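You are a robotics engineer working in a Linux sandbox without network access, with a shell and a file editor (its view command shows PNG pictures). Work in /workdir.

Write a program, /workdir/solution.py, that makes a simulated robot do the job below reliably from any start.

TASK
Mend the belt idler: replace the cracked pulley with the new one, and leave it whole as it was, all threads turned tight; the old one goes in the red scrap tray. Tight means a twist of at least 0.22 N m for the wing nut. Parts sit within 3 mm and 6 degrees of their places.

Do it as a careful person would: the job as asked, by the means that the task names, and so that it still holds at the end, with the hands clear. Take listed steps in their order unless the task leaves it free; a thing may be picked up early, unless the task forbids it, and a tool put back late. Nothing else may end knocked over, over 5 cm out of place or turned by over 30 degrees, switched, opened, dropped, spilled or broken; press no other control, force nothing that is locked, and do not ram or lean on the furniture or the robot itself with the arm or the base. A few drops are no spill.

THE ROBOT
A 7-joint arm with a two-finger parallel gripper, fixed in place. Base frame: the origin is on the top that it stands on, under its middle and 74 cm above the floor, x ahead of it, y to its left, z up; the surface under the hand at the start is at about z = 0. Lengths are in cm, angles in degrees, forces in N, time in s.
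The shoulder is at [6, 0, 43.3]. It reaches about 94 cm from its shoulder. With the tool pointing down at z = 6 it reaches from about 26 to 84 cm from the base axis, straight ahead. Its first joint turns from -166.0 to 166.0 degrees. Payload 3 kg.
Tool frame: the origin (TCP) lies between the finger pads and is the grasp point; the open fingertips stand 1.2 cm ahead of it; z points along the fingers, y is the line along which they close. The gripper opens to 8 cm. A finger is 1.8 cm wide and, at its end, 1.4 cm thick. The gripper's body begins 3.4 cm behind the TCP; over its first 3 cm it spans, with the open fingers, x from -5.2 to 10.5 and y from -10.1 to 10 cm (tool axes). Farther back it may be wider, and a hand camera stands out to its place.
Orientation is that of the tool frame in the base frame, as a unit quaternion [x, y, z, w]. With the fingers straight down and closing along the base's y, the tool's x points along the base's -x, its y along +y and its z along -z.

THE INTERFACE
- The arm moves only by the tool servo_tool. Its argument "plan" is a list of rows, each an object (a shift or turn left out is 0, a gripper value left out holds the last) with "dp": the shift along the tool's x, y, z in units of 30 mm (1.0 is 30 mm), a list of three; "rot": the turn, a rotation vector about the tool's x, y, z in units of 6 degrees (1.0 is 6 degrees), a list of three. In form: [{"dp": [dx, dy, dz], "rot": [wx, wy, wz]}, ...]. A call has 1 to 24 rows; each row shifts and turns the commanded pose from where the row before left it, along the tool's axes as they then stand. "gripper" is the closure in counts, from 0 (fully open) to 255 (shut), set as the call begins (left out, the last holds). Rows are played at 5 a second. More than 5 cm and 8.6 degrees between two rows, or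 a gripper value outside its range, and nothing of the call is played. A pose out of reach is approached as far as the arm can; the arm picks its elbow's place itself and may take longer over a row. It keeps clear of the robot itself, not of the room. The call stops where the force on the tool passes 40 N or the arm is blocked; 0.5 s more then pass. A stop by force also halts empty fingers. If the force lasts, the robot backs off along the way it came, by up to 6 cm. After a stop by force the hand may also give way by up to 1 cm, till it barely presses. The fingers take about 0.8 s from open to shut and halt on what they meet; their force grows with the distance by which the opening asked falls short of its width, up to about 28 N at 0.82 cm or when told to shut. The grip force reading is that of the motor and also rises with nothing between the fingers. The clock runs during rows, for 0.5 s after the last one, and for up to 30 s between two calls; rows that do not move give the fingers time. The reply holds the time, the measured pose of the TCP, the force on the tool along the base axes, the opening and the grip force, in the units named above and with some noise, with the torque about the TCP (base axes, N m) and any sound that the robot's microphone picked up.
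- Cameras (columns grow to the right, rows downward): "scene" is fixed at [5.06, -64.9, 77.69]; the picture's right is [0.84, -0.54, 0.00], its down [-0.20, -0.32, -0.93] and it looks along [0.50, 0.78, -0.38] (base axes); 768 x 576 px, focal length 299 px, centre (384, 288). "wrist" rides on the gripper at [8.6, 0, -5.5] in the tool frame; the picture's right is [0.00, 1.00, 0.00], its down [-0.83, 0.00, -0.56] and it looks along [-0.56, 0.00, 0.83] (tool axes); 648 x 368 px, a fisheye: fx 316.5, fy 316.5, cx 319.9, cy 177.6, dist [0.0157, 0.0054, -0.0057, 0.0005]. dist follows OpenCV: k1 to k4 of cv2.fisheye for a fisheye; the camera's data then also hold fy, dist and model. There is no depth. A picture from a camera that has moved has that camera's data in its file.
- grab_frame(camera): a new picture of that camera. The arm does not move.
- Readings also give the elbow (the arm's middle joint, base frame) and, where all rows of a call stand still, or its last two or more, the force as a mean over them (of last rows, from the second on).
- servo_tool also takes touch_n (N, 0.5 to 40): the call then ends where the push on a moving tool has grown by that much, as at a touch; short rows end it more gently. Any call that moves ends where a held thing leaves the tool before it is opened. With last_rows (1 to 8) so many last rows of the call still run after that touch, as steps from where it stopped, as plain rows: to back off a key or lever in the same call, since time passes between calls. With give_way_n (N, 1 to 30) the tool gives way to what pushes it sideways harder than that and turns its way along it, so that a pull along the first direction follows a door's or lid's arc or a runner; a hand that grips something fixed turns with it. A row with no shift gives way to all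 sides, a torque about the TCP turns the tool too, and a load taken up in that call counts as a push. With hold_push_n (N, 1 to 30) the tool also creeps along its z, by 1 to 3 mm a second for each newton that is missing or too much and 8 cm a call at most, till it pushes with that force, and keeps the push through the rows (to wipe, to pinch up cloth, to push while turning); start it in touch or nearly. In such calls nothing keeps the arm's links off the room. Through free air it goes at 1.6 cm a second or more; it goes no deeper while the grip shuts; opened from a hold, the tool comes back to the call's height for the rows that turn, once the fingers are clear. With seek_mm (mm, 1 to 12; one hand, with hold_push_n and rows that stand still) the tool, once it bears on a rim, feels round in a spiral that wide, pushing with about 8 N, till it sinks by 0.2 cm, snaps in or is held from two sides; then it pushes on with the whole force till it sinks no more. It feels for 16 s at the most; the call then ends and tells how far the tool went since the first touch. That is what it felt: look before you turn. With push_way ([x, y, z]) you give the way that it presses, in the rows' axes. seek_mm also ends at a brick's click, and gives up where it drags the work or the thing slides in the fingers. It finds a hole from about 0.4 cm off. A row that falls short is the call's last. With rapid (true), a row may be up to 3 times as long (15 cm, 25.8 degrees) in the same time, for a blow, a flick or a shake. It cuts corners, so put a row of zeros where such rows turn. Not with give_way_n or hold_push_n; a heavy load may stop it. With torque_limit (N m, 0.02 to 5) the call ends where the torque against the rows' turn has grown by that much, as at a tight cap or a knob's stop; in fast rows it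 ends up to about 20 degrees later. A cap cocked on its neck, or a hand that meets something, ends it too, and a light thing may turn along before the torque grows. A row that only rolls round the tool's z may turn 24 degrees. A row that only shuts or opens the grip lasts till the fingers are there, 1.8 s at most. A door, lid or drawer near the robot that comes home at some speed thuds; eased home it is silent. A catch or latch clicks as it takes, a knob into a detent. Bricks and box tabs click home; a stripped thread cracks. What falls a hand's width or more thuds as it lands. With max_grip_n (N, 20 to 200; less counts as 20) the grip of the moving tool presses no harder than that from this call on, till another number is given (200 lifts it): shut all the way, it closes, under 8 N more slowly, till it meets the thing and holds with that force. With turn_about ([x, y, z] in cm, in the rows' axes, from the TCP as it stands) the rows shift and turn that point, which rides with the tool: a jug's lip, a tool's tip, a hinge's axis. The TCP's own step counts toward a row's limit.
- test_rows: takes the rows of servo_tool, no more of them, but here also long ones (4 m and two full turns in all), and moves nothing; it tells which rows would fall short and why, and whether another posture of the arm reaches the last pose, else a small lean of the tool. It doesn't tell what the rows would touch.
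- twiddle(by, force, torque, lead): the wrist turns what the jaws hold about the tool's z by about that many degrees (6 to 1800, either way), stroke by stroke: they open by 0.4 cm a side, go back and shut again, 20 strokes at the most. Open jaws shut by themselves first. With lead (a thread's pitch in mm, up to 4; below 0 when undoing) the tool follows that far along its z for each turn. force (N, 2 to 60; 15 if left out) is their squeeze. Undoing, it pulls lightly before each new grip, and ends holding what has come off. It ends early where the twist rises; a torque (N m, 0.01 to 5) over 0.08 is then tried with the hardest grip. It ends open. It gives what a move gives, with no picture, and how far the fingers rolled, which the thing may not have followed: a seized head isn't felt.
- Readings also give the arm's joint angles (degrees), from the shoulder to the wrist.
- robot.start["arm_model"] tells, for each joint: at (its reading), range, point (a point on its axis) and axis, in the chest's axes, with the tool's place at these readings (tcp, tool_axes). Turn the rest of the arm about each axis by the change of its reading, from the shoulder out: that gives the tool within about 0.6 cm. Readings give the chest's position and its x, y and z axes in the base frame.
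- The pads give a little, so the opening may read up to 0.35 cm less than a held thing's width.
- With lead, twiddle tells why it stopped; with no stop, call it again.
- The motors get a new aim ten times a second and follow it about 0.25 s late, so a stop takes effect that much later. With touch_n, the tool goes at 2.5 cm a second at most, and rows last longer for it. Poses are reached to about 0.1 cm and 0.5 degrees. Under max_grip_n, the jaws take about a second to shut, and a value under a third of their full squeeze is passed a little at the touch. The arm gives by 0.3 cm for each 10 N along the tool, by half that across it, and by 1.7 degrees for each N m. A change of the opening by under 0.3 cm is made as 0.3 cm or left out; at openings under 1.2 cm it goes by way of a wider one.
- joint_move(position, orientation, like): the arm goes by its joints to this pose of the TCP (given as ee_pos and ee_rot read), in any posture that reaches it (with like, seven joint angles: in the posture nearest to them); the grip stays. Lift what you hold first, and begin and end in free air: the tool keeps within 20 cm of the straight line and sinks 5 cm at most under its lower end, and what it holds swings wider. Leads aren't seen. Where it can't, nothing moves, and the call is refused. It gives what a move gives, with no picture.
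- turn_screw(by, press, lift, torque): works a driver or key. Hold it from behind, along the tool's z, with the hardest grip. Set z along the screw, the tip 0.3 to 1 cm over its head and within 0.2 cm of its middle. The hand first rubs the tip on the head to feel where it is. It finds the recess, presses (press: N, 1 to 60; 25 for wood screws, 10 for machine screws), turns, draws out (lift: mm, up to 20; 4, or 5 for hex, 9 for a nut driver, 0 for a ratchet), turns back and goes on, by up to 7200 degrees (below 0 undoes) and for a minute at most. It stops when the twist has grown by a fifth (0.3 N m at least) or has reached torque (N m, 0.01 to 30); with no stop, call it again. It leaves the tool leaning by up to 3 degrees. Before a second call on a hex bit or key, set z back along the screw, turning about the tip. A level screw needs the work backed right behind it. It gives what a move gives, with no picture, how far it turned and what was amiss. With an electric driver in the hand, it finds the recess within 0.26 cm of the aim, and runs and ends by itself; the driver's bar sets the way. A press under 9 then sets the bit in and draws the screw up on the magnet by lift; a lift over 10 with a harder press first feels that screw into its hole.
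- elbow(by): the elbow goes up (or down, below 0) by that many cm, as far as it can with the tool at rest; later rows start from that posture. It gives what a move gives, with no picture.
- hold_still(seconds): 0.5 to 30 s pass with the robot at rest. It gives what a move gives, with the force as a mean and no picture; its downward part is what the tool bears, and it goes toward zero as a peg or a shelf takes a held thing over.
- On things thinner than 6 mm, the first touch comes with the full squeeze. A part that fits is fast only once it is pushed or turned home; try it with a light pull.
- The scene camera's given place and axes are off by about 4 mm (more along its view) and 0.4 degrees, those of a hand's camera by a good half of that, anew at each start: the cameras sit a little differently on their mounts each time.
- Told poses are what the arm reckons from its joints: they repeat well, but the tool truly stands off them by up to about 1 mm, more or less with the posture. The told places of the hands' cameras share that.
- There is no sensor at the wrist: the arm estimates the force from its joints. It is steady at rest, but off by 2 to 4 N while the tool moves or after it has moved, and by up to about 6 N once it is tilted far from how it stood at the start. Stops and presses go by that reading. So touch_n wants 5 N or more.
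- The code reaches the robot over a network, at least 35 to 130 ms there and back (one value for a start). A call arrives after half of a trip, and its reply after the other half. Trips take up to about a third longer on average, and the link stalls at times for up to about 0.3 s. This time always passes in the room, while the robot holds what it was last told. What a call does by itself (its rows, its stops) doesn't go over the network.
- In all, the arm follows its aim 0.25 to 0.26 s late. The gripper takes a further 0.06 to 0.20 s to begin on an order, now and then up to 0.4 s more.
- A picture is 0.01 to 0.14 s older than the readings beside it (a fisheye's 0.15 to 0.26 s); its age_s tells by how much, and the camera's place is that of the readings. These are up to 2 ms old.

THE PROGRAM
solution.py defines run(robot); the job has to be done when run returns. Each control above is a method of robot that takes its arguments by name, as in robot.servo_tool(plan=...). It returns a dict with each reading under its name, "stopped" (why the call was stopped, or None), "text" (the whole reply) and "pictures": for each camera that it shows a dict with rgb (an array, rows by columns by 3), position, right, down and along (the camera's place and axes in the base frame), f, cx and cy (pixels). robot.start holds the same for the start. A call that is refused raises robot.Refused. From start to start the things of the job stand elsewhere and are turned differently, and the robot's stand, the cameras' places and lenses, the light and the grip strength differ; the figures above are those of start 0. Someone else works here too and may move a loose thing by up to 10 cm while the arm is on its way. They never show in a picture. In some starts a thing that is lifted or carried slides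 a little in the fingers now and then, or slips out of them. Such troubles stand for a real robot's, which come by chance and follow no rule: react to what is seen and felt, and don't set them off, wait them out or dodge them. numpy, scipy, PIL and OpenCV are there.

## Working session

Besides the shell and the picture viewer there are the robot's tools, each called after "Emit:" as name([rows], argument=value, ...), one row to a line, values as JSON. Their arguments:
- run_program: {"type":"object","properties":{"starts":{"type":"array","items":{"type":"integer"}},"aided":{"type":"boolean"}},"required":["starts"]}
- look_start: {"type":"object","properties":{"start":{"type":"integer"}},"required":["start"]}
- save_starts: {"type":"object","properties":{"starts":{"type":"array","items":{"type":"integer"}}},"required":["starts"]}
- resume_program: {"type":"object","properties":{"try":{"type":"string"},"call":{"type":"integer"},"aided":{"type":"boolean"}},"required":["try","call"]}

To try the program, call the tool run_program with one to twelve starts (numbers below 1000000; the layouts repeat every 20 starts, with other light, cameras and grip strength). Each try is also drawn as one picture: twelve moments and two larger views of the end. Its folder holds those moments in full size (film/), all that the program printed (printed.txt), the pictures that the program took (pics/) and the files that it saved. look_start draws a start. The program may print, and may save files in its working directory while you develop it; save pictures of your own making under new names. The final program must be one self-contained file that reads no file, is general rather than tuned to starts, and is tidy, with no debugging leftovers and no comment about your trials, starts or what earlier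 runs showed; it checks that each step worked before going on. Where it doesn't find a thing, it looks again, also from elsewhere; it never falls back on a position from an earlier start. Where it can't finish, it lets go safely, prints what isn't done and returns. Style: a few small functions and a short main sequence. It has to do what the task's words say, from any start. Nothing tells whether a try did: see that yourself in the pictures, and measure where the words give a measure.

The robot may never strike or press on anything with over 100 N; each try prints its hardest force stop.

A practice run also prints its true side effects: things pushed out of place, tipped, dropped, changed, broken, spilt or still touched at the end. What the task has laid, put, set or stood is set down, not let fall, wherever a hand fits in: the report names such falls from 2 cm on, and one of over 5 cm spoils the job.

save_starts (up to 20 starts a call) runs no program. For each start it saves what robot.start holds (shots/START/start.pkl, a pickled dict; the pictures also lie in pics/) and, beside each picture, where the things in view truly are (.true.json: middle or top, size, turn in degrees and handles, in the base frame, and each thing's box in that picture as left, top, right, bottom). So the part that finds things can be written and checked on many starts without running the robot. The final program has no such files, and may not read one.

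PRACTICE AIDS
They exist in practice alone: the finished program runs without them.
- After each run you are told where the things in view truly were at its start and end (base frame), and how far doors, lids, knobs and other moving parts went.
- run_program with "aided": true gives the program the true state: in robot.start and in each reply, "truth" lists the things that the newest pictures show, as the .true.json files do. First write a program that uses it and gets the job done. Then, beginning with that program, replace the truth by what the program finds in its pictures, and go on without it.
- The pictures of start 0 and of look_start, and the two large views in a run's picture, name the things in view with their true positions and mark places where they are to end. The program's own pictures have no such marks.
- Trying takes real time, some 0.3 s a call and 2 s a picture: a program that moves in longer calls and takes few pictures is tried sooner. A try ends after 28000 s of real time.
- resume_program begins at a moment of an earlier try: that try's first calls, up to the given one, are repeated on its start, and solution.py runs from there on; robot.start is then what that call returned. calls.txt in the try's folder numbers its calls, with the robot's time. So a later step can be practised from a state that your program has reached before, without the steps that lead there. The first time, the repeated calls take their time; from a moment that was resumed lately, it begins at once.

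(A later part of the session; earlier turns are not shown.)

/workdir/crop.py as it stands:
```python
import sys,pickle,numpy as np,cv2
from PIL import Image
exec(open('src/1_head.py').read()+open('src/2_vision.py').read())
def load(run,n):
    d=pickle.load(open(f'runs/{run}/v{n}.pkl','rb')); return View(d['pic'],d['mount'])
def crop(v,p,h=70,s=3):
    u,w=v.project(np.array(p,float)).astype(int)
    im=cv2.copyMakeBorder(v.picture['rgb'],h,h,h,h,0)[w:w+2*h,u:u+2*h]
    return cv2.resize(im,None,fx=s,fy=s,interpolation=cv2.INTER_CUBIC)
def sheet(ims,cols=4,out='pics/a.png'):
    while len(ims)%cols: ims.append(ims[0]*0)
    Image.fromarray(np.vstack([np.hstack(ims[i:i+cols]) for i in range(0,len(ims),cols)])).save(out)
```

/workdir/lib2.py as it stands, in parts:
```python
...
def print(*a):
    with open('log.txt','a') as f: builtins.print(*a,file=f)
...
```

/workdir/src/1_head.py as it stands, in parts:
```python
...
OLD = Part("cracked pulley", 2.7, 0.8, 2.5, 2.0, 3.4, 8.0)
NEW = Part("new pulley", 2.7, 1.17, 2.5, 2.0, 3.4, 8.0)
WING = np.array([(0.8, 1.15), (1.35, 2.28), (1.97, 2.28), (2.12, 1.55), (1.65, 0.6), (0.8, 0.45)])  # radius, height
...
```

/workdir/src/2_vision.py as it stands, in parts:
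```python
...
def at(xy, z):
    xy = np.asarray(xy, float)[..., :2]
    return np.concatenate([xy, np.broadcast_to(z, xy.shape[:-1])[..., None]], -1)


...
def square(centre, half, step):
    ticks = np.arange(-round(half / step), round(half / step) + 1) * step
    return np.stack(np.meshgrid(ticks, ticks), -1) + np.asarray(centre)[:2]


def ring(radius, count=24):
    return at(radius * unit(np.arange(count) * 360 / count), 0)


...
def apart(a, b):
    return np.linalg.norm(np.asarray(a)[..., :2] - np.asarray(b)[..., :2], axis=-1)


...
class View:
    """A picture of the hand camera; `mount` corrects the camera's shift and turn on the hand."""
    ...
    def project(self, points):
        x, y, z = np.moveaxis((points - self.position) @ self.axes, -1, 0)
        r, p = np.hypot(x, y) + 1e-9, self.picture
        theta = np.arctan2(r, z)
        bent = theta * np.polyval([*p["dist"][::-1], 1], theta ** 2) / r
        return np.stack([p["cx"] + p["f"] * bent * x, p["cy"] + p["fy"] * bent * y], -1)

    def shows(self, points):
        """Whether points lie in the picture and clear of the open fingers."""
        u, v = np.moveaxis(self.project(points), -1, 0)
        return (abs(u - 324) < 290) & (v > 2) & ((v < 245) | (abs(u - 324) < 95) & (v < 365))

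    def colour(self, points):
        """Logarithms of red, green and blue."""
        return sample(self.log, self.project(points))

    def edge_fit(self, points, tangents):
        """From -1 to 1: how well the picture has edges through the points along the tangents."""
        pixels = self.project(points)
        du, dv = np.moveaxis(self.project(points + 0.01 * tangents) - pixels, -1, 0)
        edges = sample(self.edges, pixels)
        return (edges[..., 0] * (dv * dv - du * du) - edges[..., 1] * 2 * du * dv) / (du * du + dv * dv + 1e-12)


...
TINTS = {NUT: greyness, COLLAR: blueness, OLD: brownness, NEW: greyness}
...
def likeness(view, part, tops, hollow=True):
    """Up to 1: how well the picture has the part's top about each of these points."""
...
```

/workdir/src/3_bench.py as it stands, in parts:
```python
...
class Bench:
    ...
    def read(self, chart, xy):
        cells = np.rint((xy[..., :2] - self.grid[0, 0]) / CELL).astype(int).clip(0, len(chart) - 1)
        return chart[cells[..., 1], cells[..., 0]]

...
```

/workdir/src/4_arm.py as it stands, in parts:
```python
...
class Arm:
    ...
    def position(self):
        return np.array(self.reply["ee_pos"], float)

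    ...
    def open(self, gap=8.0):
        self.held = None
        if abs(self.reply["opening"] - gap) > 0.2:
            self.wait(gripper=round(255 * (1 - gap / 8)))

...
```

```bash
cd /workdir && sed -n 50,80p runs/023_start47*/log.txt | cut -c1-200; echo ...; sed -n 185,330p runs/023_start47*/log.txt | cut -c1-170
```

```text
  . servo {'gripper': 255} t 130.4 [49.12, 12.31, 9.08] F [1.1, 1.0, 0.3] T -0.12 op 1.6 j3 -32.3  []
  . servo {'gripper': 255} t 139.2 [49.1, 12.34, 9.08] F [-0.1, -0.9, 0.2] T -0.01 op 1.6 j3 -33.0  []
  . servo {'gripper': 255} t 148.3 [49.11, 12.32, 9.18] F [0.6, 1.3, -0.4] T 0.0 op 1.6 j3 -33.6  []
  . servo {'gripper': 255} t 157.2 [49.1, 12.32, 9.27] F [0.6, -2.2, 0.3] T -0.1 op 1.6 j3 -34.1  []
  . servo {'gripper': 255} t 166.0 [49.09, 12.33, 9.3] F [-1.3, -1.8, 0.7] T -0.03 op 1.6 j3 -34.5  []
  . servo {'gripper': 255} t 175.1 [49.08, 12.35, 9.37] F [-0.3, -1.4, 0.1] T 0.09 op 1.6 j3 -35.1  []
  . servo {'gripper': 255} t 183.9 [49.09, 12.34, 9.42] F [1.0, 0.4, 0.3] T -0.03 op 1.6 j3 -35.6  []
  . servo {'touch_n': 7} t 187.8 [49.07, 12.35, 9.47] F [-0.6, -1.7, -0.3] T -0.08 op 1.6 j3 -6.8  ['stopped in row 5: the force on the tool changed by as much a']
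  . servo {'gripper': 255} t 195.3 [49.1, 12.32, 9.35] F [0.4, -1.2, 0.7] T 0.1 op 1.6 j3 -35.2  []
> set_down(arr) #134
 = best_pose(wing nut,arr,2.86) -> [55.58, 2.34, 1.4, 135.0, 0.0]
 . servo {} t 203.2 [54.97, 3.35, 6.11] F [-0.4, 0.9, -0.5] T 0.02 op 0.0 j3 -8.3  ['stopped in row 6: the held thing left the tool; the commande']
 !! set_down Slip the wing nut slipped out of the fingers
> find(wing nut) #137
 = best_pose(wing nut,([54.97, 3.35, 0.0]),5.80) -> [54.97, 3.35, 1.4, 135.0, 0.0]
 = search(v19,wing nut,[54.97, 3.35, 0.0],14,0) -> (0.47,[56.86, 4.01, 0.0])
 = search(v19,wing nut,[54.97, 3.35, 0.0],14,1.50) -> (0.43,[57.28, 3.38, 1.5])
 . joint {} t 215.3 [54.6, 8.89, 33.39] F [-0.1, -1.1, -1.0] T -0.12 op 7.95 j3 -18.3 [35.7, 2.0, -18.3, 131.7, -29.1, 56.2, -57.8] []
 = search(v20,wing nut,[54.84, 3.51, 42.29],45,0) -> (0.97,[62.08, 29.74, 0.0])
 = best_pose(wing nut,([62.08, 29.74, 0.0]),5.80) -> [62.08, 29.74, 1.4, 90.0, 0.0]
 . joint {} t 219.3 [62.07, 29.64, 33.03] F [-0.9, -0.9, 0.5] T -0.07 op 7.95 j3 0.4 [27.5, 20.6, 0.4, 106.0, -0.1, 53.3, -62.2] []
 = search(v21,wing nut,[62.08, 29.74, 0.0],14,0) -> (0.71,[62.12, 29.59, 0.0])
 = search(v21,wing nut,[62.08, 29.74, 0.0],14,1.50) -> (0.70,[62.09, 28.86, 1.5])
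= find -> ([62.12, 29.59, 0.0],v21)
> find(collar) #156
 = spot_on_stud(v22,collar) -> [49.08, 12.34, 6.0]
= find -> ([49.08, 12.34, 6.0],v22)
> take_off(collar,[49.08, 12.34, 6.0],v22) #161
 . servo {'gripper': 255} t 241.4 [49.1, 12.39, 7.43] F [-0.1, -0.6, 0.5] T 0.03 op 2.3 j3 -2.9  []
> set_down(arr) #170
 = best_pose(collar,arr,3.70) -> [55.58, 2.34, 1.4, 105.0, 0.0]
...
 . joint {} t 509.2 [30.73, 41.5, 33.33] F [-0.6, -0.6, -0.6] T -0.12 op 8.0 j3 34.2 [32.3, 0.4, 34.2, 133.7, -29.9, 56.2, -57.1] []
 = search(v54,collar,[34.99, 38.13, 42.23],45,0) -> (0.11,[11.03, 18.25, 0.0])
 . joint {} t 513.1 [31.74, 38.2, 33.34] F [0.6, 0.0, -0.4] T -0.06 op 8.0 j3 22.7 [33.8, -13.0, 22.7, 155.0, -28.5, 18.1, -120.0] []
 = search(v55,collar,[36.76, 40.14, 42.21],45,0) -> (0.68,[55.62, 2.42, 0.0])
 = best_pose(collar,([55.62, 2.42, 0.0]),5.00) -> [55.62, 2.42, 1.4, 105.0, 0.0]
 . joint {} t 517.0 [55.59, 2.5, 33.0] F [0.0, -1.1, -0.7] T -0.08 op 8.0 j3 -5.3 [8.2, -0.8, -5.3, 135.9, -0.1, 44.7, -101.9] []
 = search(v56,collar,[55.62, 2.42, 0.0],14,0) -> (0.37,[55.59, 2.31, 0.0])
 = search(v56,collar,[55.62, 2.42, 0.0],14,1.50) -> (0.30,[55.78, 1.59, 1.5])
 . joint {} t 528.8 [34.83, 43.64, 33.32] F [-0.4, -1.4, -1.6] T -0.22 op 8.0 j3 -11.5 [71.9, 14.6, -11.5, 112.6, -10.9, 74.7, -27.6] []
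 = search(v57,collar,[35.03, 38.28, 42.23],45,0) -> (0.19,[55.37, 27.36, 0.0])
 !! find Trouble the collar is not to be seen
> find(collar) #391
 . joint {} t 533.1 [47.56, 17.62, 33.29] F [-0.8, -1.1, -0.9] T -0.03 op 8.0 j3 23.4 [7.1, -5.0, 23.4, 139.8, -27.7, 54.4, -57.5] []
 = search(v58,collar,[48.94, 12.43, 42.18],45,0) -> (0.88,[55.51, 2.25, 0.0])
 = best_pose(collar,([55.51, 2.25, 0.0]),5.00) -> [55.51, 2.25, 1.4, 105.0, 0.0]
 . joint {} t 537.4 [55.54, 2.34, 33.01] F [-0.1, -0.9, -0.4] T -0.14 op 8.0 j3 6.9 [-4.2, -0.8, 6.9, 135.8, -0.1, 45.0, -102.2] []
 = search(v59,collar,[55.51, 2.25, 0.0],14,0) -> (0.37,[55.58, 2.3, 0.0])
 = search(v59,collar,[55.51, 2.25, 0.0],14,1.50) -> (0.29,[55.76, 1.56, 1.5])
 . joint {} t 547.8 [49.4, 15.3, 33.37] F [-0.1, 0.0, -2.2] T -0.01 op 8.0 j3 22.0 [-2.1, -13.0, 22.0, 154.8, -29.4, 18.7, -119.4] []
 = search(v60,collar,[54.61, 13.94, 42.23],45,0) -> (0.87,[55.59, 2.37, 0.0])
 = best_pose(collar,([55.59, 2.37, 0.0]),5.00) -> [55.59, 2.37, 1.4, 105.0, 0.0]
 . joint {} t 551.7 [55.55, 2.38, 33.04] F [1.2, -1.3, -0.4] T -0.12 op 8.0 j3 10.6 [-7.9, -0.8, 10.6, 135.7, 0.2, 45.1, -102.3] []
 = search(v61,collar,[55.59, 2.37, 0.0],14,0) -> (0.36,[55.55, 2.31, 0.0])
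 = search(v61,collar,[55.59, 2.37, 0.0],14,1.50) -> (0.30,[55.74, 1.59, 1.5])
 . joint {} t 563.4 [52.15, 16.91, 33.35] F [-0.5, -1.7, -0.4] T -0.07 op 8.0 j3 -21.8 [45.7, 10.0, -21.8, 119.6, -9.6, 72.8, -27.8] []
 = search(v62,collar,[49.08, 12.47, 42.16],45,0) -> (0.89,[55.4, 2.34, 0.0])
 = best_pose(collar,([55.4, 2.34, 0.0]),5.00) -> [55.4, 2.34, 1.4, 105.0, 0.0]
 . joint {} t 567.6 [55.45, 2.3, 32.95] F [-0.1, 0.4, -0.7] T -0.17 op 8.0 j3 -15.5 [18.2, -0.9, -15.5, 135.9, -0.2, 45.0, -102.4] []
 = search(v63,collar,[55.4, 2.34, 0.0],14,0) -> (0.37,[55.56, 2.31, 0.0])
 = search(v63,collar,[55.4, 2.34, 0.0],14,1.50) -> (0.30,[55.73, 1.58, 1.5])
 . joint {} t 577.6 [54.34, -2.15, 33.33] F [0.3, -1.3, -0.9] T -0.3 op 8.0 j3 -11.1 [15.7, 0.4, -11.1, 133.6, -29.3, 55.9, -57.6] []
 = search(v64,collar,[53.43, -7.48, 42.17],45,0) -> (0.45,[55.51, 2.2, 0.0])
 . joint {} t 581.4 [51.8, -4.48, 33.31] F [0.1, -0.7, -1.1] T -0.2 op 8.0 j3 20.4 [-25.7, -12.7, 20.4, 154.8, -30.5, 18.5, -118.7] []
 = search(v65,collar,[55.93, -7.93, 42.22],45,0) -> (0.36,[55.63, 2.22, 0.0])
 . joint {} t 585.9 [58.07, -4.73, 33.35] F [-0.4, -1.7, -0.1] T -0.24 op 8.0 j3 -9.9 [8.6, 14.5, -9.9, 112.6, -11.0, 74.9, -27.4] []
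 = search(v66,collar,[53.43, -7.42, 42.27],45,0) -> (0.42,[55.43, 2.29, 0.0])
 . joint {} t 589.9 [38.66, 35.61, 33.36] F [-0.2, -1.7, -0.9] T -0.03 op 8.0 j3 -3.4 [58.2, 0.4, -3.4, 133.6, -29.8, 56.2, -57.3] []
 = search(v67,collar,[42.11, 31.53, 42.24],45,0) -> (0.18,[56.86, 22.85, 0.0])
 . joint {} t 593.8 [38.9, 32.16, 33.36] F [0.3, 0.3, 0.0] T -0.07 op 8.0 j3 25.9 [19.2, -13.5, 25.9, 155.1, -27.3, 18.0, -121.1] []
 = search(v68,collar,[44.18, 33.13, 42.23],45,0) -> (0.76,[55.63, 2.4, 0.0])
 = best_pose(collar,([55.63, 2.4, 0.0]),5.00) -> [55.63, 2.4, 1.4, 120.0, 0.0]
 . joint {} t 597.7 [55.58, 2.51, 33.05] F [0.5, -0.8, 0.0] T -0.03 op 8.0 j3 1.1 [1.7, -0.7, 1.1, 135.6, 0.2, 45.2, -117.3] []
 = search(v69,collar,[55.63, 2.4, 0.0],14,0) -> (0.36,[55.61, 2.32, 0.0])
 = search(v69,collar,[55.63, 2.4, 0.0],14,1.50) -> (0.29,[55.98, 1.66, 1.5])
 . joint {} t 609.4 [43.07, 36.91, 33.36] F [0.0, -1.7, -0.9] T -0.14 op 8.0 j3 -10.6 [59.4, 14.5, -10.6, 112.6, -11.1, 74.8, -27.4] []
 = search(v70,collar,[42.13, 31.61, 42.27],45,0) -> (0.19,[53.91, 20.0, 0.0])
 . joint {} t 613.9 [48.76, -22.39, 33.39] F [0.4, -1.6, -0.8] T -0.35 op 8.0 j3 -18.7 [-1.8, 0.1, -18.7, 133.8, -29.4, 55.9, -57.8] []
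 = search(v71,collar,[45.71, -26.76, 42.24],45,0) -> (0.76,[55.43, 2.14, 0.0])
 = best_pose(collar,([55.43, 2.14, 0.0]),5.00) -> [55.43, 2.14, 1.4, 90.0, 0.0]
 . joint {} t 617.1 [55.4, 2.16, 33.04] F [-0.1, -0.8, -1.4] T 0.02 op 8.0 j3 -6.8 [9.3, -1.1, -6.8, 136.1, -0.3, 44.9, -87.5] []
 = search(v72,collar,[55.43, 2.14, 0.0],14,0) -> (0.46,[55.54, 2.31, 0.0])
 = search(v72,collar,[55.43, 2.14, 0.0],14,1.50) -> (0.37,[55.51, 1.55, 1.5])
 . joint {} t 627.6 [45.56, -23.45, 33.4] F [-0.7, 0.2, -1.1] T -0.17 op 8.0 j3 22.2 [-52.4, -13.1, 22.2, 155.0, -28.7, 18.4, -119.8] []
 = search(v73,collar,[47.83, -28.36, 42.27],45,0) -> (0.36,[39.83, -3.32, 0.0])
 . joint {} t 632.1 [51.26, -26.26, 33.42] F [0.0, -2.5, 0.2] T -0.16 op 8.0 j3 -13.2 [-13.2, 14.7, -13.2, 112.5, -10.4, 74.9, -27.9] []
 = search(v74,collar,[45.92, -26.72, 42.32],45,0) -> (0.74,[55.44, 2.33, 0.0])
 = best_pose(collar,([55.44, 2.33, 0.0]),5.00) -> [55.44, 2.33, 1.4, 105.0, 0.0]
 . joint {} t 636.2 [55.39, 2.39, 33.03] F [-0.5, -1.0, 0.1] T -0.03 op 8.0 j3 5.7 [-2.9, -1.0, 5.7, 136.0, -0.1, 45.1, -102.2] []
 = search(v75,collar,[55.44, 2.33, 0.0],14,0) -> (0.37,[55.57, 2.3, 0.0])
 = search(v75,collar,[55.44, 2.33, 0.0],14,1.50) -> (0.29,[55.74, 1.57, 1.5])
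 . joint {} t 647.9 [20.51, 46.12, 33.4] F [-0.7, -0.7, -0.9] T 0.01 op 8.0 j3 41.5 [38.3, 0.5, 41.5, 133.5, -30.0, 56.5, -57.1] []
 = search(v76,collar,[25.38, 43.85, 42.29],45,0) -> (0.10,[12.6, 17.53, 0.0])
 . joint {} t 651.8 [22.19, 43.11, 33.39] F [-0.8, -0.4, -1.3] T 0.03 op 8.0 j3 25.2 [45.0, -13.4, 25.2, 155.1, -26.8, 18.1, -121.2] []
 = search(v77,collar,[26.63, 46.19, 42.25],45,0) -> (0.54,[55.68, 2.39, 0.0])
 = best_pose(collar,([55.68, 2.39, 0.0]),5.00) -> [55.68, 2.39, 1.4, 120.0, 0.0]
 . joint {} t 655.4 [55.67, 2.32, 33.06] F [-0.5, -0.2, 0.2] T -0.16 op 8.0 j3 -2.9 [5.6, -0.7, -2.9, 135.5, 0.1, 45.1, -117.1] []
 = search(v78,collar,[55.68, 2.39, 0.0],14,0) -> (0.36,[55.59, 2.29, 0.0])
 = search(v78,collar,[55.68, 2.39, 0.0],14,1.50) -> (0.29,[55.97, 1.66, 1.5])
 . joint {} t 667.2 [23.96, 49.06, 33.34] F [0.8, -1.0, -0.9] T -0.23 op 8.0 j3 -16.4 [89.8, 14.9, -16.4, 112.7, -9.6, 74.7, -28.5] []
 = search(v79,collar,[25.38, 43.91, 42.26],45,0) -> (0.11,[4.05, 23.01, 0.0])
 !! find Trouble the collar is not to be seen
> find(collar) #499
 . joint {} t 671.9 [47.56, 17.59, 33.4] F [0.9, -0.8, 0.4] T -0.12 op 8.0 j3 22.0 [8.5, -5.1, 22.0, 139.7, -27.7, 54.8, -57.4] []
 = search(v80,collar,[48.89, 12.41, 42.32],45,0) -> (0.88,[55.47, 2.31, 0.0])
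 = best_pose(collar,([55.47, 2.31, 0.0]),5.00) -> [55.47, 2.31, 1.4, 105.0, 0.0]
 . joint {} t 675.5 [55.45, 2.3, 33.0] F [-0.6, -0.3, -0.9] T -0.09 op 8.0 j3 5.5 [-2.8, -0.9, 5.5, 135.9, 0.1, 45.1, -102.3] []
 = search(v81,collar,[55.47, 2.31, 0.0],14,0) -> (0.37,[55.57, 2.29, 0.0])
 = search(v81,collar,[55.47, 2.31, 0.0],14,1.50) -> (0.28,[55.76, 1.57, 1.5])
 . joint {} t 685.9 [49.38, 15.3, 33.39] F [-0.7, 0.0, -2.1] T -0.22 op 8.0 j3 22.3 [-2.4, -13.1, 22.3, 154.9, -28.7, 18.6, -120.0] []
 = search(v82,collar,[54.62, 13.93, 42.29],45,0) -> (0.87,[55.66, 2.35, 0.0])
 = best_pose(collar,([55.66, 2.35, 0.0]),5.00) -> [55.66, 2.35, 1.4, 120.0, 0.0]
 . joint {} t 689.7 [55.64, 2.44, 33.0] F [0.6, -0.2, -1.0] T -0.09 op 8.0 j3 9.7 [-6.9, -0.5, 9.7, 135.5, 0.0, 45.3, -117.2] []
 = search(v83,collar,[55.66, 2.35, 0.0],14,0) -> (0.36,[55.61, 2.32, 0.0])
 = search(v83,collar,[55.66, 2.35, 0.0],14,1.50) -> (0.28,[55.99, 1.67, 1.5])
 . joint {} t 701.8 [52.15, 16.89, 33.39] F [0.3, -1.0, -0.5] T -0.42 op 8.0 j3 -21.7 [45.6, 9.9, -21.7, 119.7, -9.7, 72.7, -27.7] []
 = search(v84,collar,[49.07, 12.43, 42.22],45,0) -> (0.89,[55.44, 2.32, 0.0])
 = best_pose(collar,([55.44, 2.32, 0.0]),5.00) -> [55.44, 2.32, 1.4, 105.0, 0.0]
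 . joint {} t 706.0 [55.43, 2.27, 32.98] F [0.4, -0.1, -0.1] T -0.13 op 8.0 j3 -17.2 [19.8, -0.9, -17.2, 135.9, 0.0, 45.1, -102.2] []
 = search(v85,collar,[55.44, 2.32, 0.0],14,0) -> (0.39,[55.56, 2.27, 0.0])
 = search(v85,collar,[55.44, 2.32, 0.0],14,1.50) -> (0.37,[55.75, 1.54, 1.5])
 . joint {} t 715.9 [54.31, -2.12, 33.38] F [0.0, -0.9, -0.9] T -0.07 op 8.0 j3 -14.8 [19.5, 0.5, -14.8, 133.4, -29.3, 56.4, -57.5] []
 = search(v86,collar,[53.39, -7.43, 42.26],45,0) -> (0.48,[55.5, 2.2, 0.0])
 . joint {} t 719.6 [51.83, -4.53, 33.39] F [0.1, 0.1, -1.2] T -0.41 op 8.0 j3 21.1 [-26.3, -12.9, 21.1, 154.8, -29.4, 18.7, -119.6] []
 = search(v87,collar,[56.0, -7.97, 42.23],45,0) -> (0.36,[55.64, 2.24, 0.0])
 . joint {} t 724.1 [58.16, -4.7, 33.31] F [-0.5, -2.0, -0.6] T -0.31 op 8.0 j3 -9.4 [8.1, 14.5, -9.4, 112.6, -11.0, 74.6, -27.6] []
 = search(v88,collar,[53.5, -7.45, 42.2],45,0) -> (0.39,[55.47, 2.29, 0.0])
 . joint {} t 728.2 [38.64, 35.63, 33.37] F [0.2, -0.6, -1.7] T -0.11 op 8.0 j3 -2.4 [57.1, 0.3, -2.4, 133.6, -29.5, 56.2, -57.7] []
 = search(v89,collar,[42.16, 31.5, 42.23],45,0) -> (0.17,[56.85, 22.85, 0.0])
 . joint {} t 732.0 [38.88, 32.21, 33.37] F [-0.1, -0.2, -0.1] T 0.0 op 8.0 j3 25.8 [19.3, -13.4, 25.8, 155.1, -27.3, 17.8, -121.0] []
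 = search(v90,collar,[44.18, 33.14, 42.23],45,0) -> (0.75,[55.62, 2.37, 0.0])
 = best_pose(collar,([55.62, 2.37, 0.0]),5.00) -> [55.62, 2.37, 1.4, 105.0, 0.0]
 . joint {} t 735.4 [55.63, 2.31, 32.94] F [0.8, -1.7, 0.7] T -0.18 op 8.0 j3 2.3 [0.4, -0.6, 2.3, 135.6, 0.0, 45.0, -102.4] []
 = search(v91,collar,[55.62, 2.37, 0.0],14,0) -> (0.36,[55.58, 2.31, 0.0])
 = search(v91,collar,[55.62, 2.37, 0.0],14,1.50) -> (0.29,[55.77, 1.59, 1.5])
 . joint {} t 746.1 [43.1, 36.89, 33.37] F [-1.0, -2.4, -0.3] T -0.17 op 8.0 j3 -12.6 [61.1, 14.7, -12.6, 112.5, -10.2, 74.9, -28.1] []
 = search(v92,collar,[42.14, 31.63, 42.25],45,0) -> (0.20,[55.25, 14.86, 0.0])
 . joint {} t 750.6 [48.87, -22.37, 33.35] F [0.1, -1.7, -1.4] T -0.16 op 8.0 j3 -16.5 [-3.9, 0.3, -16.5, 133.7, -29.3, 55.9, -57.8] []
 = search(v93,collar,[45.79, -26.78, 42.22],45,0) -> (0.76,[55.42, 2.12, 0.0])
 = best_pose(collar,([55.42, 2.12, 0.0]),5.00) -> [55.42, 2.12, 1.4, 90.0, 0.0]
 . joint {} t 754.0 [55.45, 2.15, 33.0] F [0.7, -1.5, 0.9] T -0.03 op 8.0 j3 -4.8 [7.2, -1.1, -4.8, 136.2, 0.1, 44.7, -87.7] []
 = search(v94,collar,[55.42, 2.12, 0.0],14,0) -> (0.47,[55.53, 2.29, 0.0])
 = search(v94,collar,[55.42, 2.12, 0.0],14,1.50) -> (0.39,[55.51, 1.52, 1.5])
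 . joint {} t 764.4 [45.59, -23.42, 33.4] F [-0.7, 0.4, -1.2] T -0.06 op 8.0 j3 21.7 [-51.9, -13.1, 21.7, 154.9, -29.4, 18.5, -119.5] []
 = search(v95,collar,[47.87, -28.26, 42.24],45,0) -> (0.36,[39.82, -3.33, 0.0])
 . joint {} t 768.9 [51.3, -26.29, 33.36] F [0.5, -2.1, 0.1] T -0.34 op 8.0 j3 -14.7 [-11.9, 14.8, -14.7, 112.6, -9.9, 74.6, -28.3] []
 = search(v96,collar,[45.92, -26.78, 42.22],45,0) -> (0.76,[55.44, 2.28, 0.0])
 = best_pose(collar,([55.44, 2.28, 0.0]),5.00) -> [55.44, 2.28, 1.4, 105.0, 0.0]
 . joint {} t 773.1 [55.49, 2.3, 32.94] F [-0.7, -0.9, 0.3] T -0.07 op 8.0 j3 4.4 [-1.7, -0.8, 4.4, 135.9, -0.2, 44.9, -102.0] []
 = search(v97,collar,[55.44, 2.28, 0.0],14,0) -> (0.36,[55.57, 2.32, 0.0])
 = search(v97,collar,[55.44, 2.28, 0.0],14,1.50) -> (0.29,[55.73, 1.59, 1.5])
 . joint {} t 784.8 [20.55, 46.07, 33.39] F [-0.7, 0.3, -1.1] T -0.24 op 8.0 j3 40.3 [39.3, 0.3, 40.3, 133.7, -29.7, 56.2, -57.4] []
 = search(v98,collar,[25.47, 43.8, 42.24],45,0) -> (0.10,[38.25, 47.47, 0.0])
 . joint {} t 788.6 [22.19, 43.05, 33.39] F [0.1, 0.9, -0.5] T -0.22 op 8.0 j3 24.9 [45.2, -13.5, 24.9, 155.2, -27.8, 18.0, -120.5] []
 = search(v99,collar,[26.59, 46.09, 42.28],45,0) -> (0.54,[55.65, 2.37, 0.0])
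 = best_pose(collar,([55.65, 2.37, 0.0]),5.00) -> [55.65, 2.37, 1.4, 120.0, 0.0]
 . joint {} t 793.1 [55.65, 2.45, 32.96] F [1.1, -1.2, -0.1] T -0.16 op 8.0 j3 -2.8 [5.6, -0.7, -2.8, 135.8, 0.1, 44.6, -117.4] []
 = search(v100,collar,[55.65, 2.37, 0.0],14,0) -> (0.36,[55.58, 2.31, 0.0])
 = search(v100,collar,[55.65, 2.37, 0.0],14,1.50) -> (0.29,[55.94, 1.65, 1.5])
 . joint {} t 805.3 [23.99, 49.1, 33.39] F [-0.8, -1.0, -1.8] T -0.14 op 8.0 j3 -15.4 [88.8, 14.6, -15.4, 112.8, -9.7, 74.5, -28.4] []
 = search(v101,collar,[25.42, 43.88, 42.28],45,0) -> (0.11,[4.05, 22.92, 0.0])
 !! find Trouble the collar is not to be seen
> find(collar) #607
 . joint {} t 810.1 [47.54, 17.6, 33.41] F [-0.4, -0.9, -1.3] T -0.29 op 8.0 j3 20.8 [9.6, -5.0, 20.8, 139.7, -27.7, 54.9, -57.5] []
 = search(v102,collar,[48.9, 12.43, 42.27],45,0) -> (0.88,[55.49, 2.3, 0.0])
 = best_pose(collar,([55.49, 2.3, 0.0]),5.00) -> [55.49, 2.3, 1.4, 105.0, 0.0]
 . joint {} t 813.6 [55.57, 2.28, 33.0] F [-0.5, 0.6, -0.1] T -0.1 op 8.0 j3 4.4 [-1.8, -0.8, 4.4, 135.8, 0.5, 44.9, -102.8] []
 = search(v103,collar,[55.49, 2.3, 0.0],14,0) -> (0.37,[55.57, 2.29, 0.0])
 = search(v103,collar,[55.49, 2.3, 0.0],14,1.50) -> (0.29,[55.74, 1.56, 1.5])
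 . joint {} t 823.3 [49.37, 15.27, 33.41] F [-0.4, -0.3, -0.8] T 0.04 op 8.0 j3 22.5 [-2.5, -13.2, 22.5, 155.0, -28.6, 18.6, -120.2] []
 = search(v104,collar,[54.62, 13.86, 42.28],45,0) -> (0.87,[55.63, 2.34, 0.0])
 = best_pose(collar,([55.63, 2.34, 0.0]),5.00) -> [55.63, 2.34, 1.4, 120.0, 0.0]
 . joint {} t 826.5 [55.63, 2.3, 32.98] F [0.3, -0.9, -0.3] T -0.06 op 8.0 j3 9.8 [-7.2, -0.6, 9.8, 135.6, 0.5, 45.1, -117.5] []
 = search(v105,collar,[55.63, 2.34, 0.0],14,0) -> (0.36,[55.59, 2.33, 0.0])
 = search(v105,collar,[55.63, 2.34, 0.0],14,1.50) -> (0.28,[55.96, 1.67, 1.5])
 . joint {} t 837.7 [52.14, 16.89, 33.38] F [0.0, -2.5, -0.2] T -0.16 op 8.0 j3 -21.3 [45.3, 9.9, -21.3, 119.6, -10.0, 72.8, -27.6] []
 = search(v106,collar,[49.06, 12.47, 42.29],45,0) -> (0.87,[55.42, 2.33, 0.0])
```

```bash
cd /workdir && cat > t14.py <<'E'
exec(open('crop.py').read())
r='023_start47'
ims=[crop(load(r,19),(56.8,4,1),60,3),crop(load(r,21),(62.1,29.6,1),60,3),crop(load(r,56),(55.6,2.3,1),60,3),crop(load(r,58),(55.6,2.3,1),60,3)]
sheet(ims)
for n in (19,21,56):
    d=pickle.load(open(f'runs/{r}/v{n}.pkl','rb'))
    print(n,[(t['name'],t.get('middle') or t.get('top'),t.get('turn'),t.get('tilt')) for t in d['truth']] if isinstance(d['truth'],list) else d['truth'])
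E
python3 t14.py | cut -c1-1200
```

```text
19 [('new pulley', None, None, 0), ('spacer collar', None, None, 0), ('wing nut', None, None, 90), ('cracked pulley', None, None, 0), ('red scrap tray', [40.4, -3.9, 0.4], None, None), ('scrap tray', None, None, 0), ('leaflet', None, None, 0)]
21 [('new pulley', None, None, 0), ('spacer collar', None, None, 0), ('wing nut', None, None, 90), ('cracked pulley', None, None, 0), ('red scrap tray', [40.4, -3.9, 0.4], None, None), ('ribbon reel', None, None, 0), ('scrap tray', None, None, 0)]
56 [('new pulley', None, None, 0), ('spacer collar', None, None, 0), ('wing nut', None, None, 90), ('cracked pulley', None, None, 0), ('red scrap tray', [40.4, -3.9, 0.4], None, None), ('scrap tray', None, None, 0), ('leaflet', None, None, 0)]
```

View /workdir/pics/a.png

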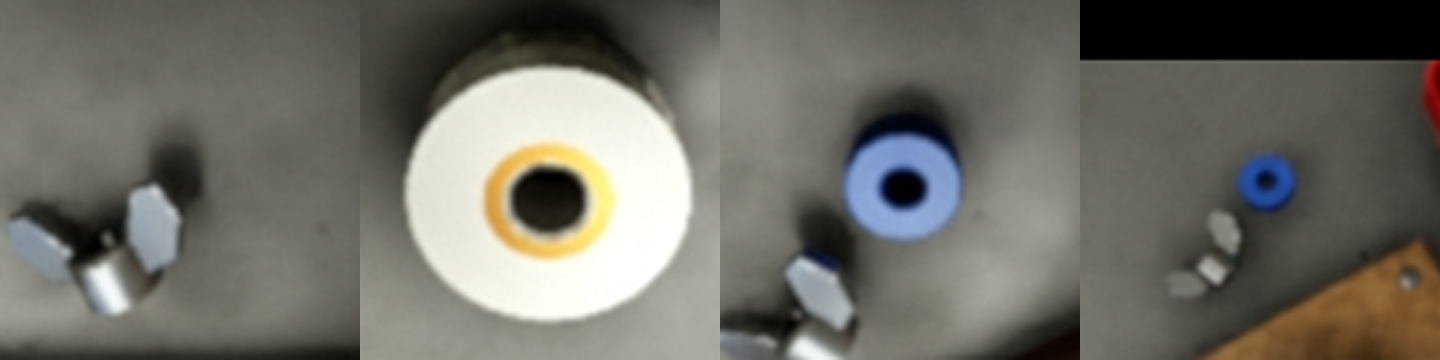

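```bash
cd /workdir && cat > t15.py <<'E'
exec(open('crop.py').read())
import re,glob,os
rows=[]
for d in sorted(glob.glob('runs/02[0-3]*')):
    t=open(d+'/log.txt').read(); r=d[5:]
    seen=set()
    for m in re.finditer(r'search\(v(\d+),collar,\[.*?\],(14|1.50),(0|0.00)\) -> \((.*?),(\[.*\])\)',t):
        n=int(m[1]); s=float(m[4]); p=np.array(eval(m[5]))
        if s<0.33 or len(seen)>3: continue
        seen.add(n)
        v=load(r,n); top=p+(0,0,1.2)
        c=v.colour(top+ring(.83)).mean(0)
        rows.append((c[2]-c[0],c[2]-c[1],c[1]-c[0],s,r,n,'loose'))
    for m in re.finditer(r'spot_on_stud\(v(\d+),collar\) -> (\[.*\])',t):
        n=int(m[1]); p=np.array(eval(m[2])); v=load(r,n); top=p+(0,0,1.2)
        c=v.colour(top+ring(.83)).mean(0)
        rows.append((c[2]-c[0],c[2]-c[1],c[1]-c[0],0,r,n,'stud'))
rows.sort()
for x in rows[:16]+rows[-3:]: print('%.2f %.2f %.2f %.2f'%x[:4],*x[4:])
print(len(rows))
E
python3 t15.py
```

```text
0.23 0.58 -0.35 0.51 023_start50 18 loose
0.49 0.32 0.17 0.37 023_start47 36 loose
0.49 0.32 0.17 0.36 023_start47 34 loose
0.49 0.32 0.17 0.37 023_start47 23 loose
0.65 0.42 0.23 0.56 023_start47 25 loose
0.81 0.47 0.34 0.77 020_start27 27 loose
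0.83 0.50 0.33 0.87 020_start29 16 loose
0.84 0.50 0.34 0.88 020_start29 27 loose
0.96 0.60 0.36 0.92 021_start33 16 loose
0.96 0.51 0.45 0.35 020_start20 30 loose
0.97 0.55 0.42 0.88 020_start27 28 loose
0.99 0.60 0.39 0.00 023_start79 17 stud
1.03 0.64 0.39 0.90 022_start49 25 loose
1.03 0.62 0.41 0.00 022_start49 27 stud
1.05 0.64 0.40 0.90 022_start49 16 loose
1.05 0.66 0.39 0.89 022_start49 26 loose
1.96 0.94 1.02 0.85 020_start26 26 loose
2.00 1.04 0.97 0.90 021_start38 26 loose
2.04 1.01 1.03 0.92 020_start25 26 loose
196
```

```bash
cd /workdir && cat > t16.py <<'E'
exec(open('crop.py').read())
import re,glob,os
for part in (OLD,NEW):
  rows=[]
  for d in sorted(glob.glob('runs/02[0-3]*')):
    t=open(d+'/log.txt').read(); r=d[5:]
    for m in list(re.finditer(r'(?:search\(v(\d+),%s,\[.*?\],(?:14|1.50),(?:0|0.00|0.40)\) -> \((.*?),(\[.*\])\))|(?:spot_on_stud\(v(\d+),%s\) -> (\[.*\]))'%(part.name,part.name),t))[:5]:
        n=int(m[1] or m[4]); s=float(m[2] or 1); p=np.array(eval(m[3] or m[5]))
        if s<0.4: continue
        v=load(r,n); top=p+(0,0,2.5)
        cs=v.colour(top+ring((part.radius+part.core)/2)); c=cs.mean(0)
        rows.append((TINTS[part](cs).mean(),c[0]-c[2],c[0]-c[1],likeness(v,part,top,hollow=m[1] is not None),r,n,'loose' if m[1] else 'stud'))
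  for key in (1,3):
    rows.sort(key=lambda x:x[key])
    print(part.name,len(rows))
    for x in rows[:5]+rows[-2:]: print('  tint %.2f R-B %.2f R-G %.2f like %.2f'%x[:4],*x[4:])
E
python3 t16.py
```

```text
cracked pulley 92
  tint 0.89 R-B 0.56 R-G 0.24 like 0.64 020_start27 20 stud
  tint 0.90 R-B 0.57 R-G 0.26 like 0.49 023_start79 22 stud
  tint 0.88 R-B 0.59 R-G 0.25 like 0.62 021_start32 18 stud
  tint 0.99 R-B 0.60 R-G 0.27 like 0.84 022_start59 50 loose
  tint 0.99 R-B 0.60 R-G 0.27 like 0.85 022_start59 30 loose
  tint 1.00 R-B 1.07 R-G 0.40 like 0.78 020_start29 20 loose
  tint 0.99 R-B 1.12 R-G 0.49 like 0.36 023_start79 25 loose
cracked pulley 92
  tint 0.99 R-B 1.12 R-G 0.49 like 0.36 023_start79 25 loose
  tint 0.88 R-B 0.69 R-G 0.28 like 0.39 021_start35 18 stud
  tint 0.96 R-B 1.00 R-G 0.46 like 0.43 023_start79 28 loose
  tint 0.90 R-B 0.57 R-G 0.26 like 0.49 023_start79 22 stud
  tint 0.89 R-B 0.91 R-G 0.34 like 0.51 020_start20 18 stud
  tint 1.00 R-B 0.83 R-G 0.33 like 0.92 022_start55 33 loose
  tint 1.00 R-B 0.89 R-G 0.36 like 0.92 023_start43 23 loose
new pulley 122
  tint 1.00 R-B -0.13 R-G -0.06 like 0.95 021_start48 23 stud
  tint 1.00 R-B -0.13 R-G -0.06 like 0.79 021_start32 23 stud
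  tint 1.00 R-B -0.12 R-G -0.05 like 0.95 022_start55 24 stud
  tint 1.00 R-B -0.12 R-G -0.06 like 0.99 021_start35 24 loose
  tint 1.00 R-B -0.12 R-G -0.06 like 0.99 021_start35 22 loose
  tint 1.00 R-B 0.07 R-G 0.03 like 0.98 022_start80 25 loose
  tint 0.91 R-B 0.10 R-G 0.06 like 0.66 020_start24 23 loose
new pulley 122
  tint 1.00 R-B -0.06 R-G -0.02 like 0.61 022_start49 24 stud
  tint 1.00 R-B -0.01 R-G 0.00 like 0.66 020_start29 26 stud
  tint 0.91 R-B 0.10 R-G 0.06 like 0.66 020_start24 23 loose
  tint 1.00 R-B -0.08 R-G -0.03 like 0.66 022_start59 35 stud
  tint 1.00 R-B -0.03 R-G -0.01 like 0.69 023_start47 33 stud
  tint 1.00 R-B -0.09 R-G -0.05 like 0.99 021_start35 23 loose
  tint 1.00 R-B -0.09 R-G -0.05 like 0.99 021_start35 21 loose
```

```bash
cd /workdir && cat > t17.py <<'E'
exec(open('crop.py').read())
import glob,os
L=[]
for d in sorted(glob.glob('runs/023*')):
    r=d[5:]; n=1; last=None
    while os.path.exists(f'{d}/v{n}.pkl'):
        D=pickle.load(open(f'{d}/v{n}.pkl','rb'))
        for t in D['truth'] or []:
            if t['name']=='wing nut' and t.get('tilt',0)>30:
                if last is None: print(r,t); last=1
                v=View(D['pic'],D['mount']); p=np.array(t.get('centre') or t.get('middle') or t.get('position'),float)
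                if v.shows(p): L.append((r,n,p,t['tilt'],t.get('turn'),v.position[2],apart(v.position,p)))
        n+=1
pickle.dump(L,open('lying.pkl','wb')); print(len(L))
import collections
print(collections.Counter((x[0],x[3],round(x[5]/10)) for x in L))
E
python3 t17.py
```

```text
023_start43 {'name': 'wing nut', 'centre': [31.0, 58.0, 0.8], 'size': [4.4, 1.8, 2.3], 'yaw': 157.0, 'tilt': 120, 'foot_top_z': [-0.6, 2.1]}
023_start46 {'name': 'wing nut', 'centre': [38.7, 35.4, 0.9], 'size': [4.4, 1.8, 2.3], 'yaw': -26.0, 'tilt': 90, 'foot_top_z': [-0.7, 2.4]}
023_start47 {'name': 'wing nut', 'centre': [57.1, 6.4, 0.9], 'size': [4.4, 1.8, 2.3], 'yaw': -114.0, 'tilt': 90, 'foot_top_z': [-0.7, 2.4]}
023_start51 {'name': 'wing nut', 'centre': [44.5, 27.2, 0.9], 'size': [4.4, 1.8, 2.3], 'yaw': -117.0, 'tilt': 90, 'foot_top_z': [-0.7, 2.4]}
023_start52 {'name': 'wing nut', 'centre': [54.8, 7.1, 0.9], 'size': [4.4, 1.8, 2.3], 'yaw': -37.0, 'tilt': 90, 'foot_top_z': [-0.7, 2.4]}
023_start69 {'name': 'wing nut', 'centre': [24.2, 42.2, 0.9], 'size': [4.4, 1.8, 2.3], 'yaw': 14.0, 'tilt': 90, 'foot_top_z': [-0.7, 2.4]}
023_start79 {'name': 'wing nut', 'centre': [12.1, 43.9, 0.8], 'size': [4.4, 1.8, 2.3], 'yaw': -146.0, 'tilt': 120, 'foot_top_z': [-0.6, 2.1]}
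434
Counter({('023_start47', 90, 4): 79, ('023_start47', 90, 2): 62, ('023_start46', 90, 2): 44, ('023_start52', 90, 2): 41, ('023_start52', 90, 4): 40, ('023_start46', 90, 4): 35, ('023_start51', 90, 2): 27, ('023_start51', 90, 4): 24, ('023_start51', 90, 1): 14, ('023_start43', 120, 2): 12, ('023_start52', 90, 1): 11, ('023_start79', 90, 2): 9, ('023_start79', 90, 4): 9, ('023_start43', 120, 4): 8, ('023_start46', 90, 1): 7, ('023_start47', 90, 1): 3, ('023_start79', 120, 2): 3, ('023_start43', 120, 1): 2, ('023_start52', 90, 3): 1, ('023_start69', 90, 2): 1, ('023_start79', 120, 4): 1, ('023_start79', 120, 1): 1})
```

```bash
cd /workdir && cat > t18.py <<'E'
exec(open('crop.py').read())
L=pickle.load(open('lying.pkl','rb'))
def model(W,faces=(-.17,.17),closed=False):
    corners=np.array([[(side*r,face,h-1.1) for r,h in W] for side in (-1,1) for face in faces])
    sides=np.diff(corners,axis=1)
    pts=np.concatenate([corners[:,:-1]+s*sides for s in (.2,.4,.6,.8)]).reshape(-1,3)
    return pts,np.concatenate([sides]*4).reshape(-1,3),corners
def rot(h,t,r): return Rot.from_euler('ZYZ',[h,t,90+r],degrees=True)
P,T,C=model(WING)
ims=[]; done=set()
for r,n,p,tilt,_,z,d in sorted(L,key=lambda x:x[5]+x[6]):
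    if (r,tilt) in done: continue
    done.add((r,tilt)); v=load(r,n)
    best=(-1,)
    g=square(p,.7,.07).reshape(-1,2)
    for t,ro,zz in ([(90,17,.78),(90,-17,.78)] if tilt==90 else [(117,0,.7)]):
        for h in range(0,360,6):
            R=rot(h,t,ro); s=v.edge_fit(at(g,zz)[:,None]+R.apply(P),R.apply(T)).mean(1)
            best=max(best,(s.max(),h,t,ro,zz,tuple(g[s.argmax()])))
    s,h,t,ro,zz,xy=best; print(r,n,p,round(z),round(d),np.round(best[:5],2),np.round(xy,2))
    top=at(np.array(xy),zz); im=crop(v,top,50,5).copy(); u=v.project(top).astype(int)
    for c in C:
        q=((v.project(top+rot(h,t,ro).apply(c))-u+50.5)*5*16).astype(np.int32); cv2.polylines(im,[q],False,(255,0,0),1,cv2.LINE_AA,4)
    ims.append(im)
sheet(ims,4)
E
python3 t18.py
```

```text
023_start51 26 [44.5 27.2  0.9] 9 4 [ 3.2e-01  3.3e+02  9.0e+01 -1.7e+01  7.8e-01] [44.43 27.34]
023_start79 19 [12.1 43.9  0.8] 9 4 [  0.5 126.  117.    0.    0.7] [12.24 43.97]
023_start46 40 [38.7 35.4  0.9] 9 10 [  0.55 240.    90.   -17.     0.78] [38.84 35.47]
023_start43 65 [31.  58.   0.8] 11 8 [  0.43 246.   117.     0.     0.7 ] [31.07 58.07]
023_start47 119 [57.1  6.4  0.9] 9 10 [  0.54 336.    90.   -17.     0.78] [56.89  6.47]
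023_start52 89 [54.8  7.1  0.9] 14 7 [  0.75 234.    90.   -17.     0.78] [54.8   7.03]
023_start79 20 [12.  42.7  0.9] 18 8 [  0.59 132.    90.    17.     0.78] [12.21 42.7 ]
023_start69 14 [24.2 42.2  0.9] 15 11 [  0.57 102.    90.   -17.     0.78] [24.27 42.06]
```

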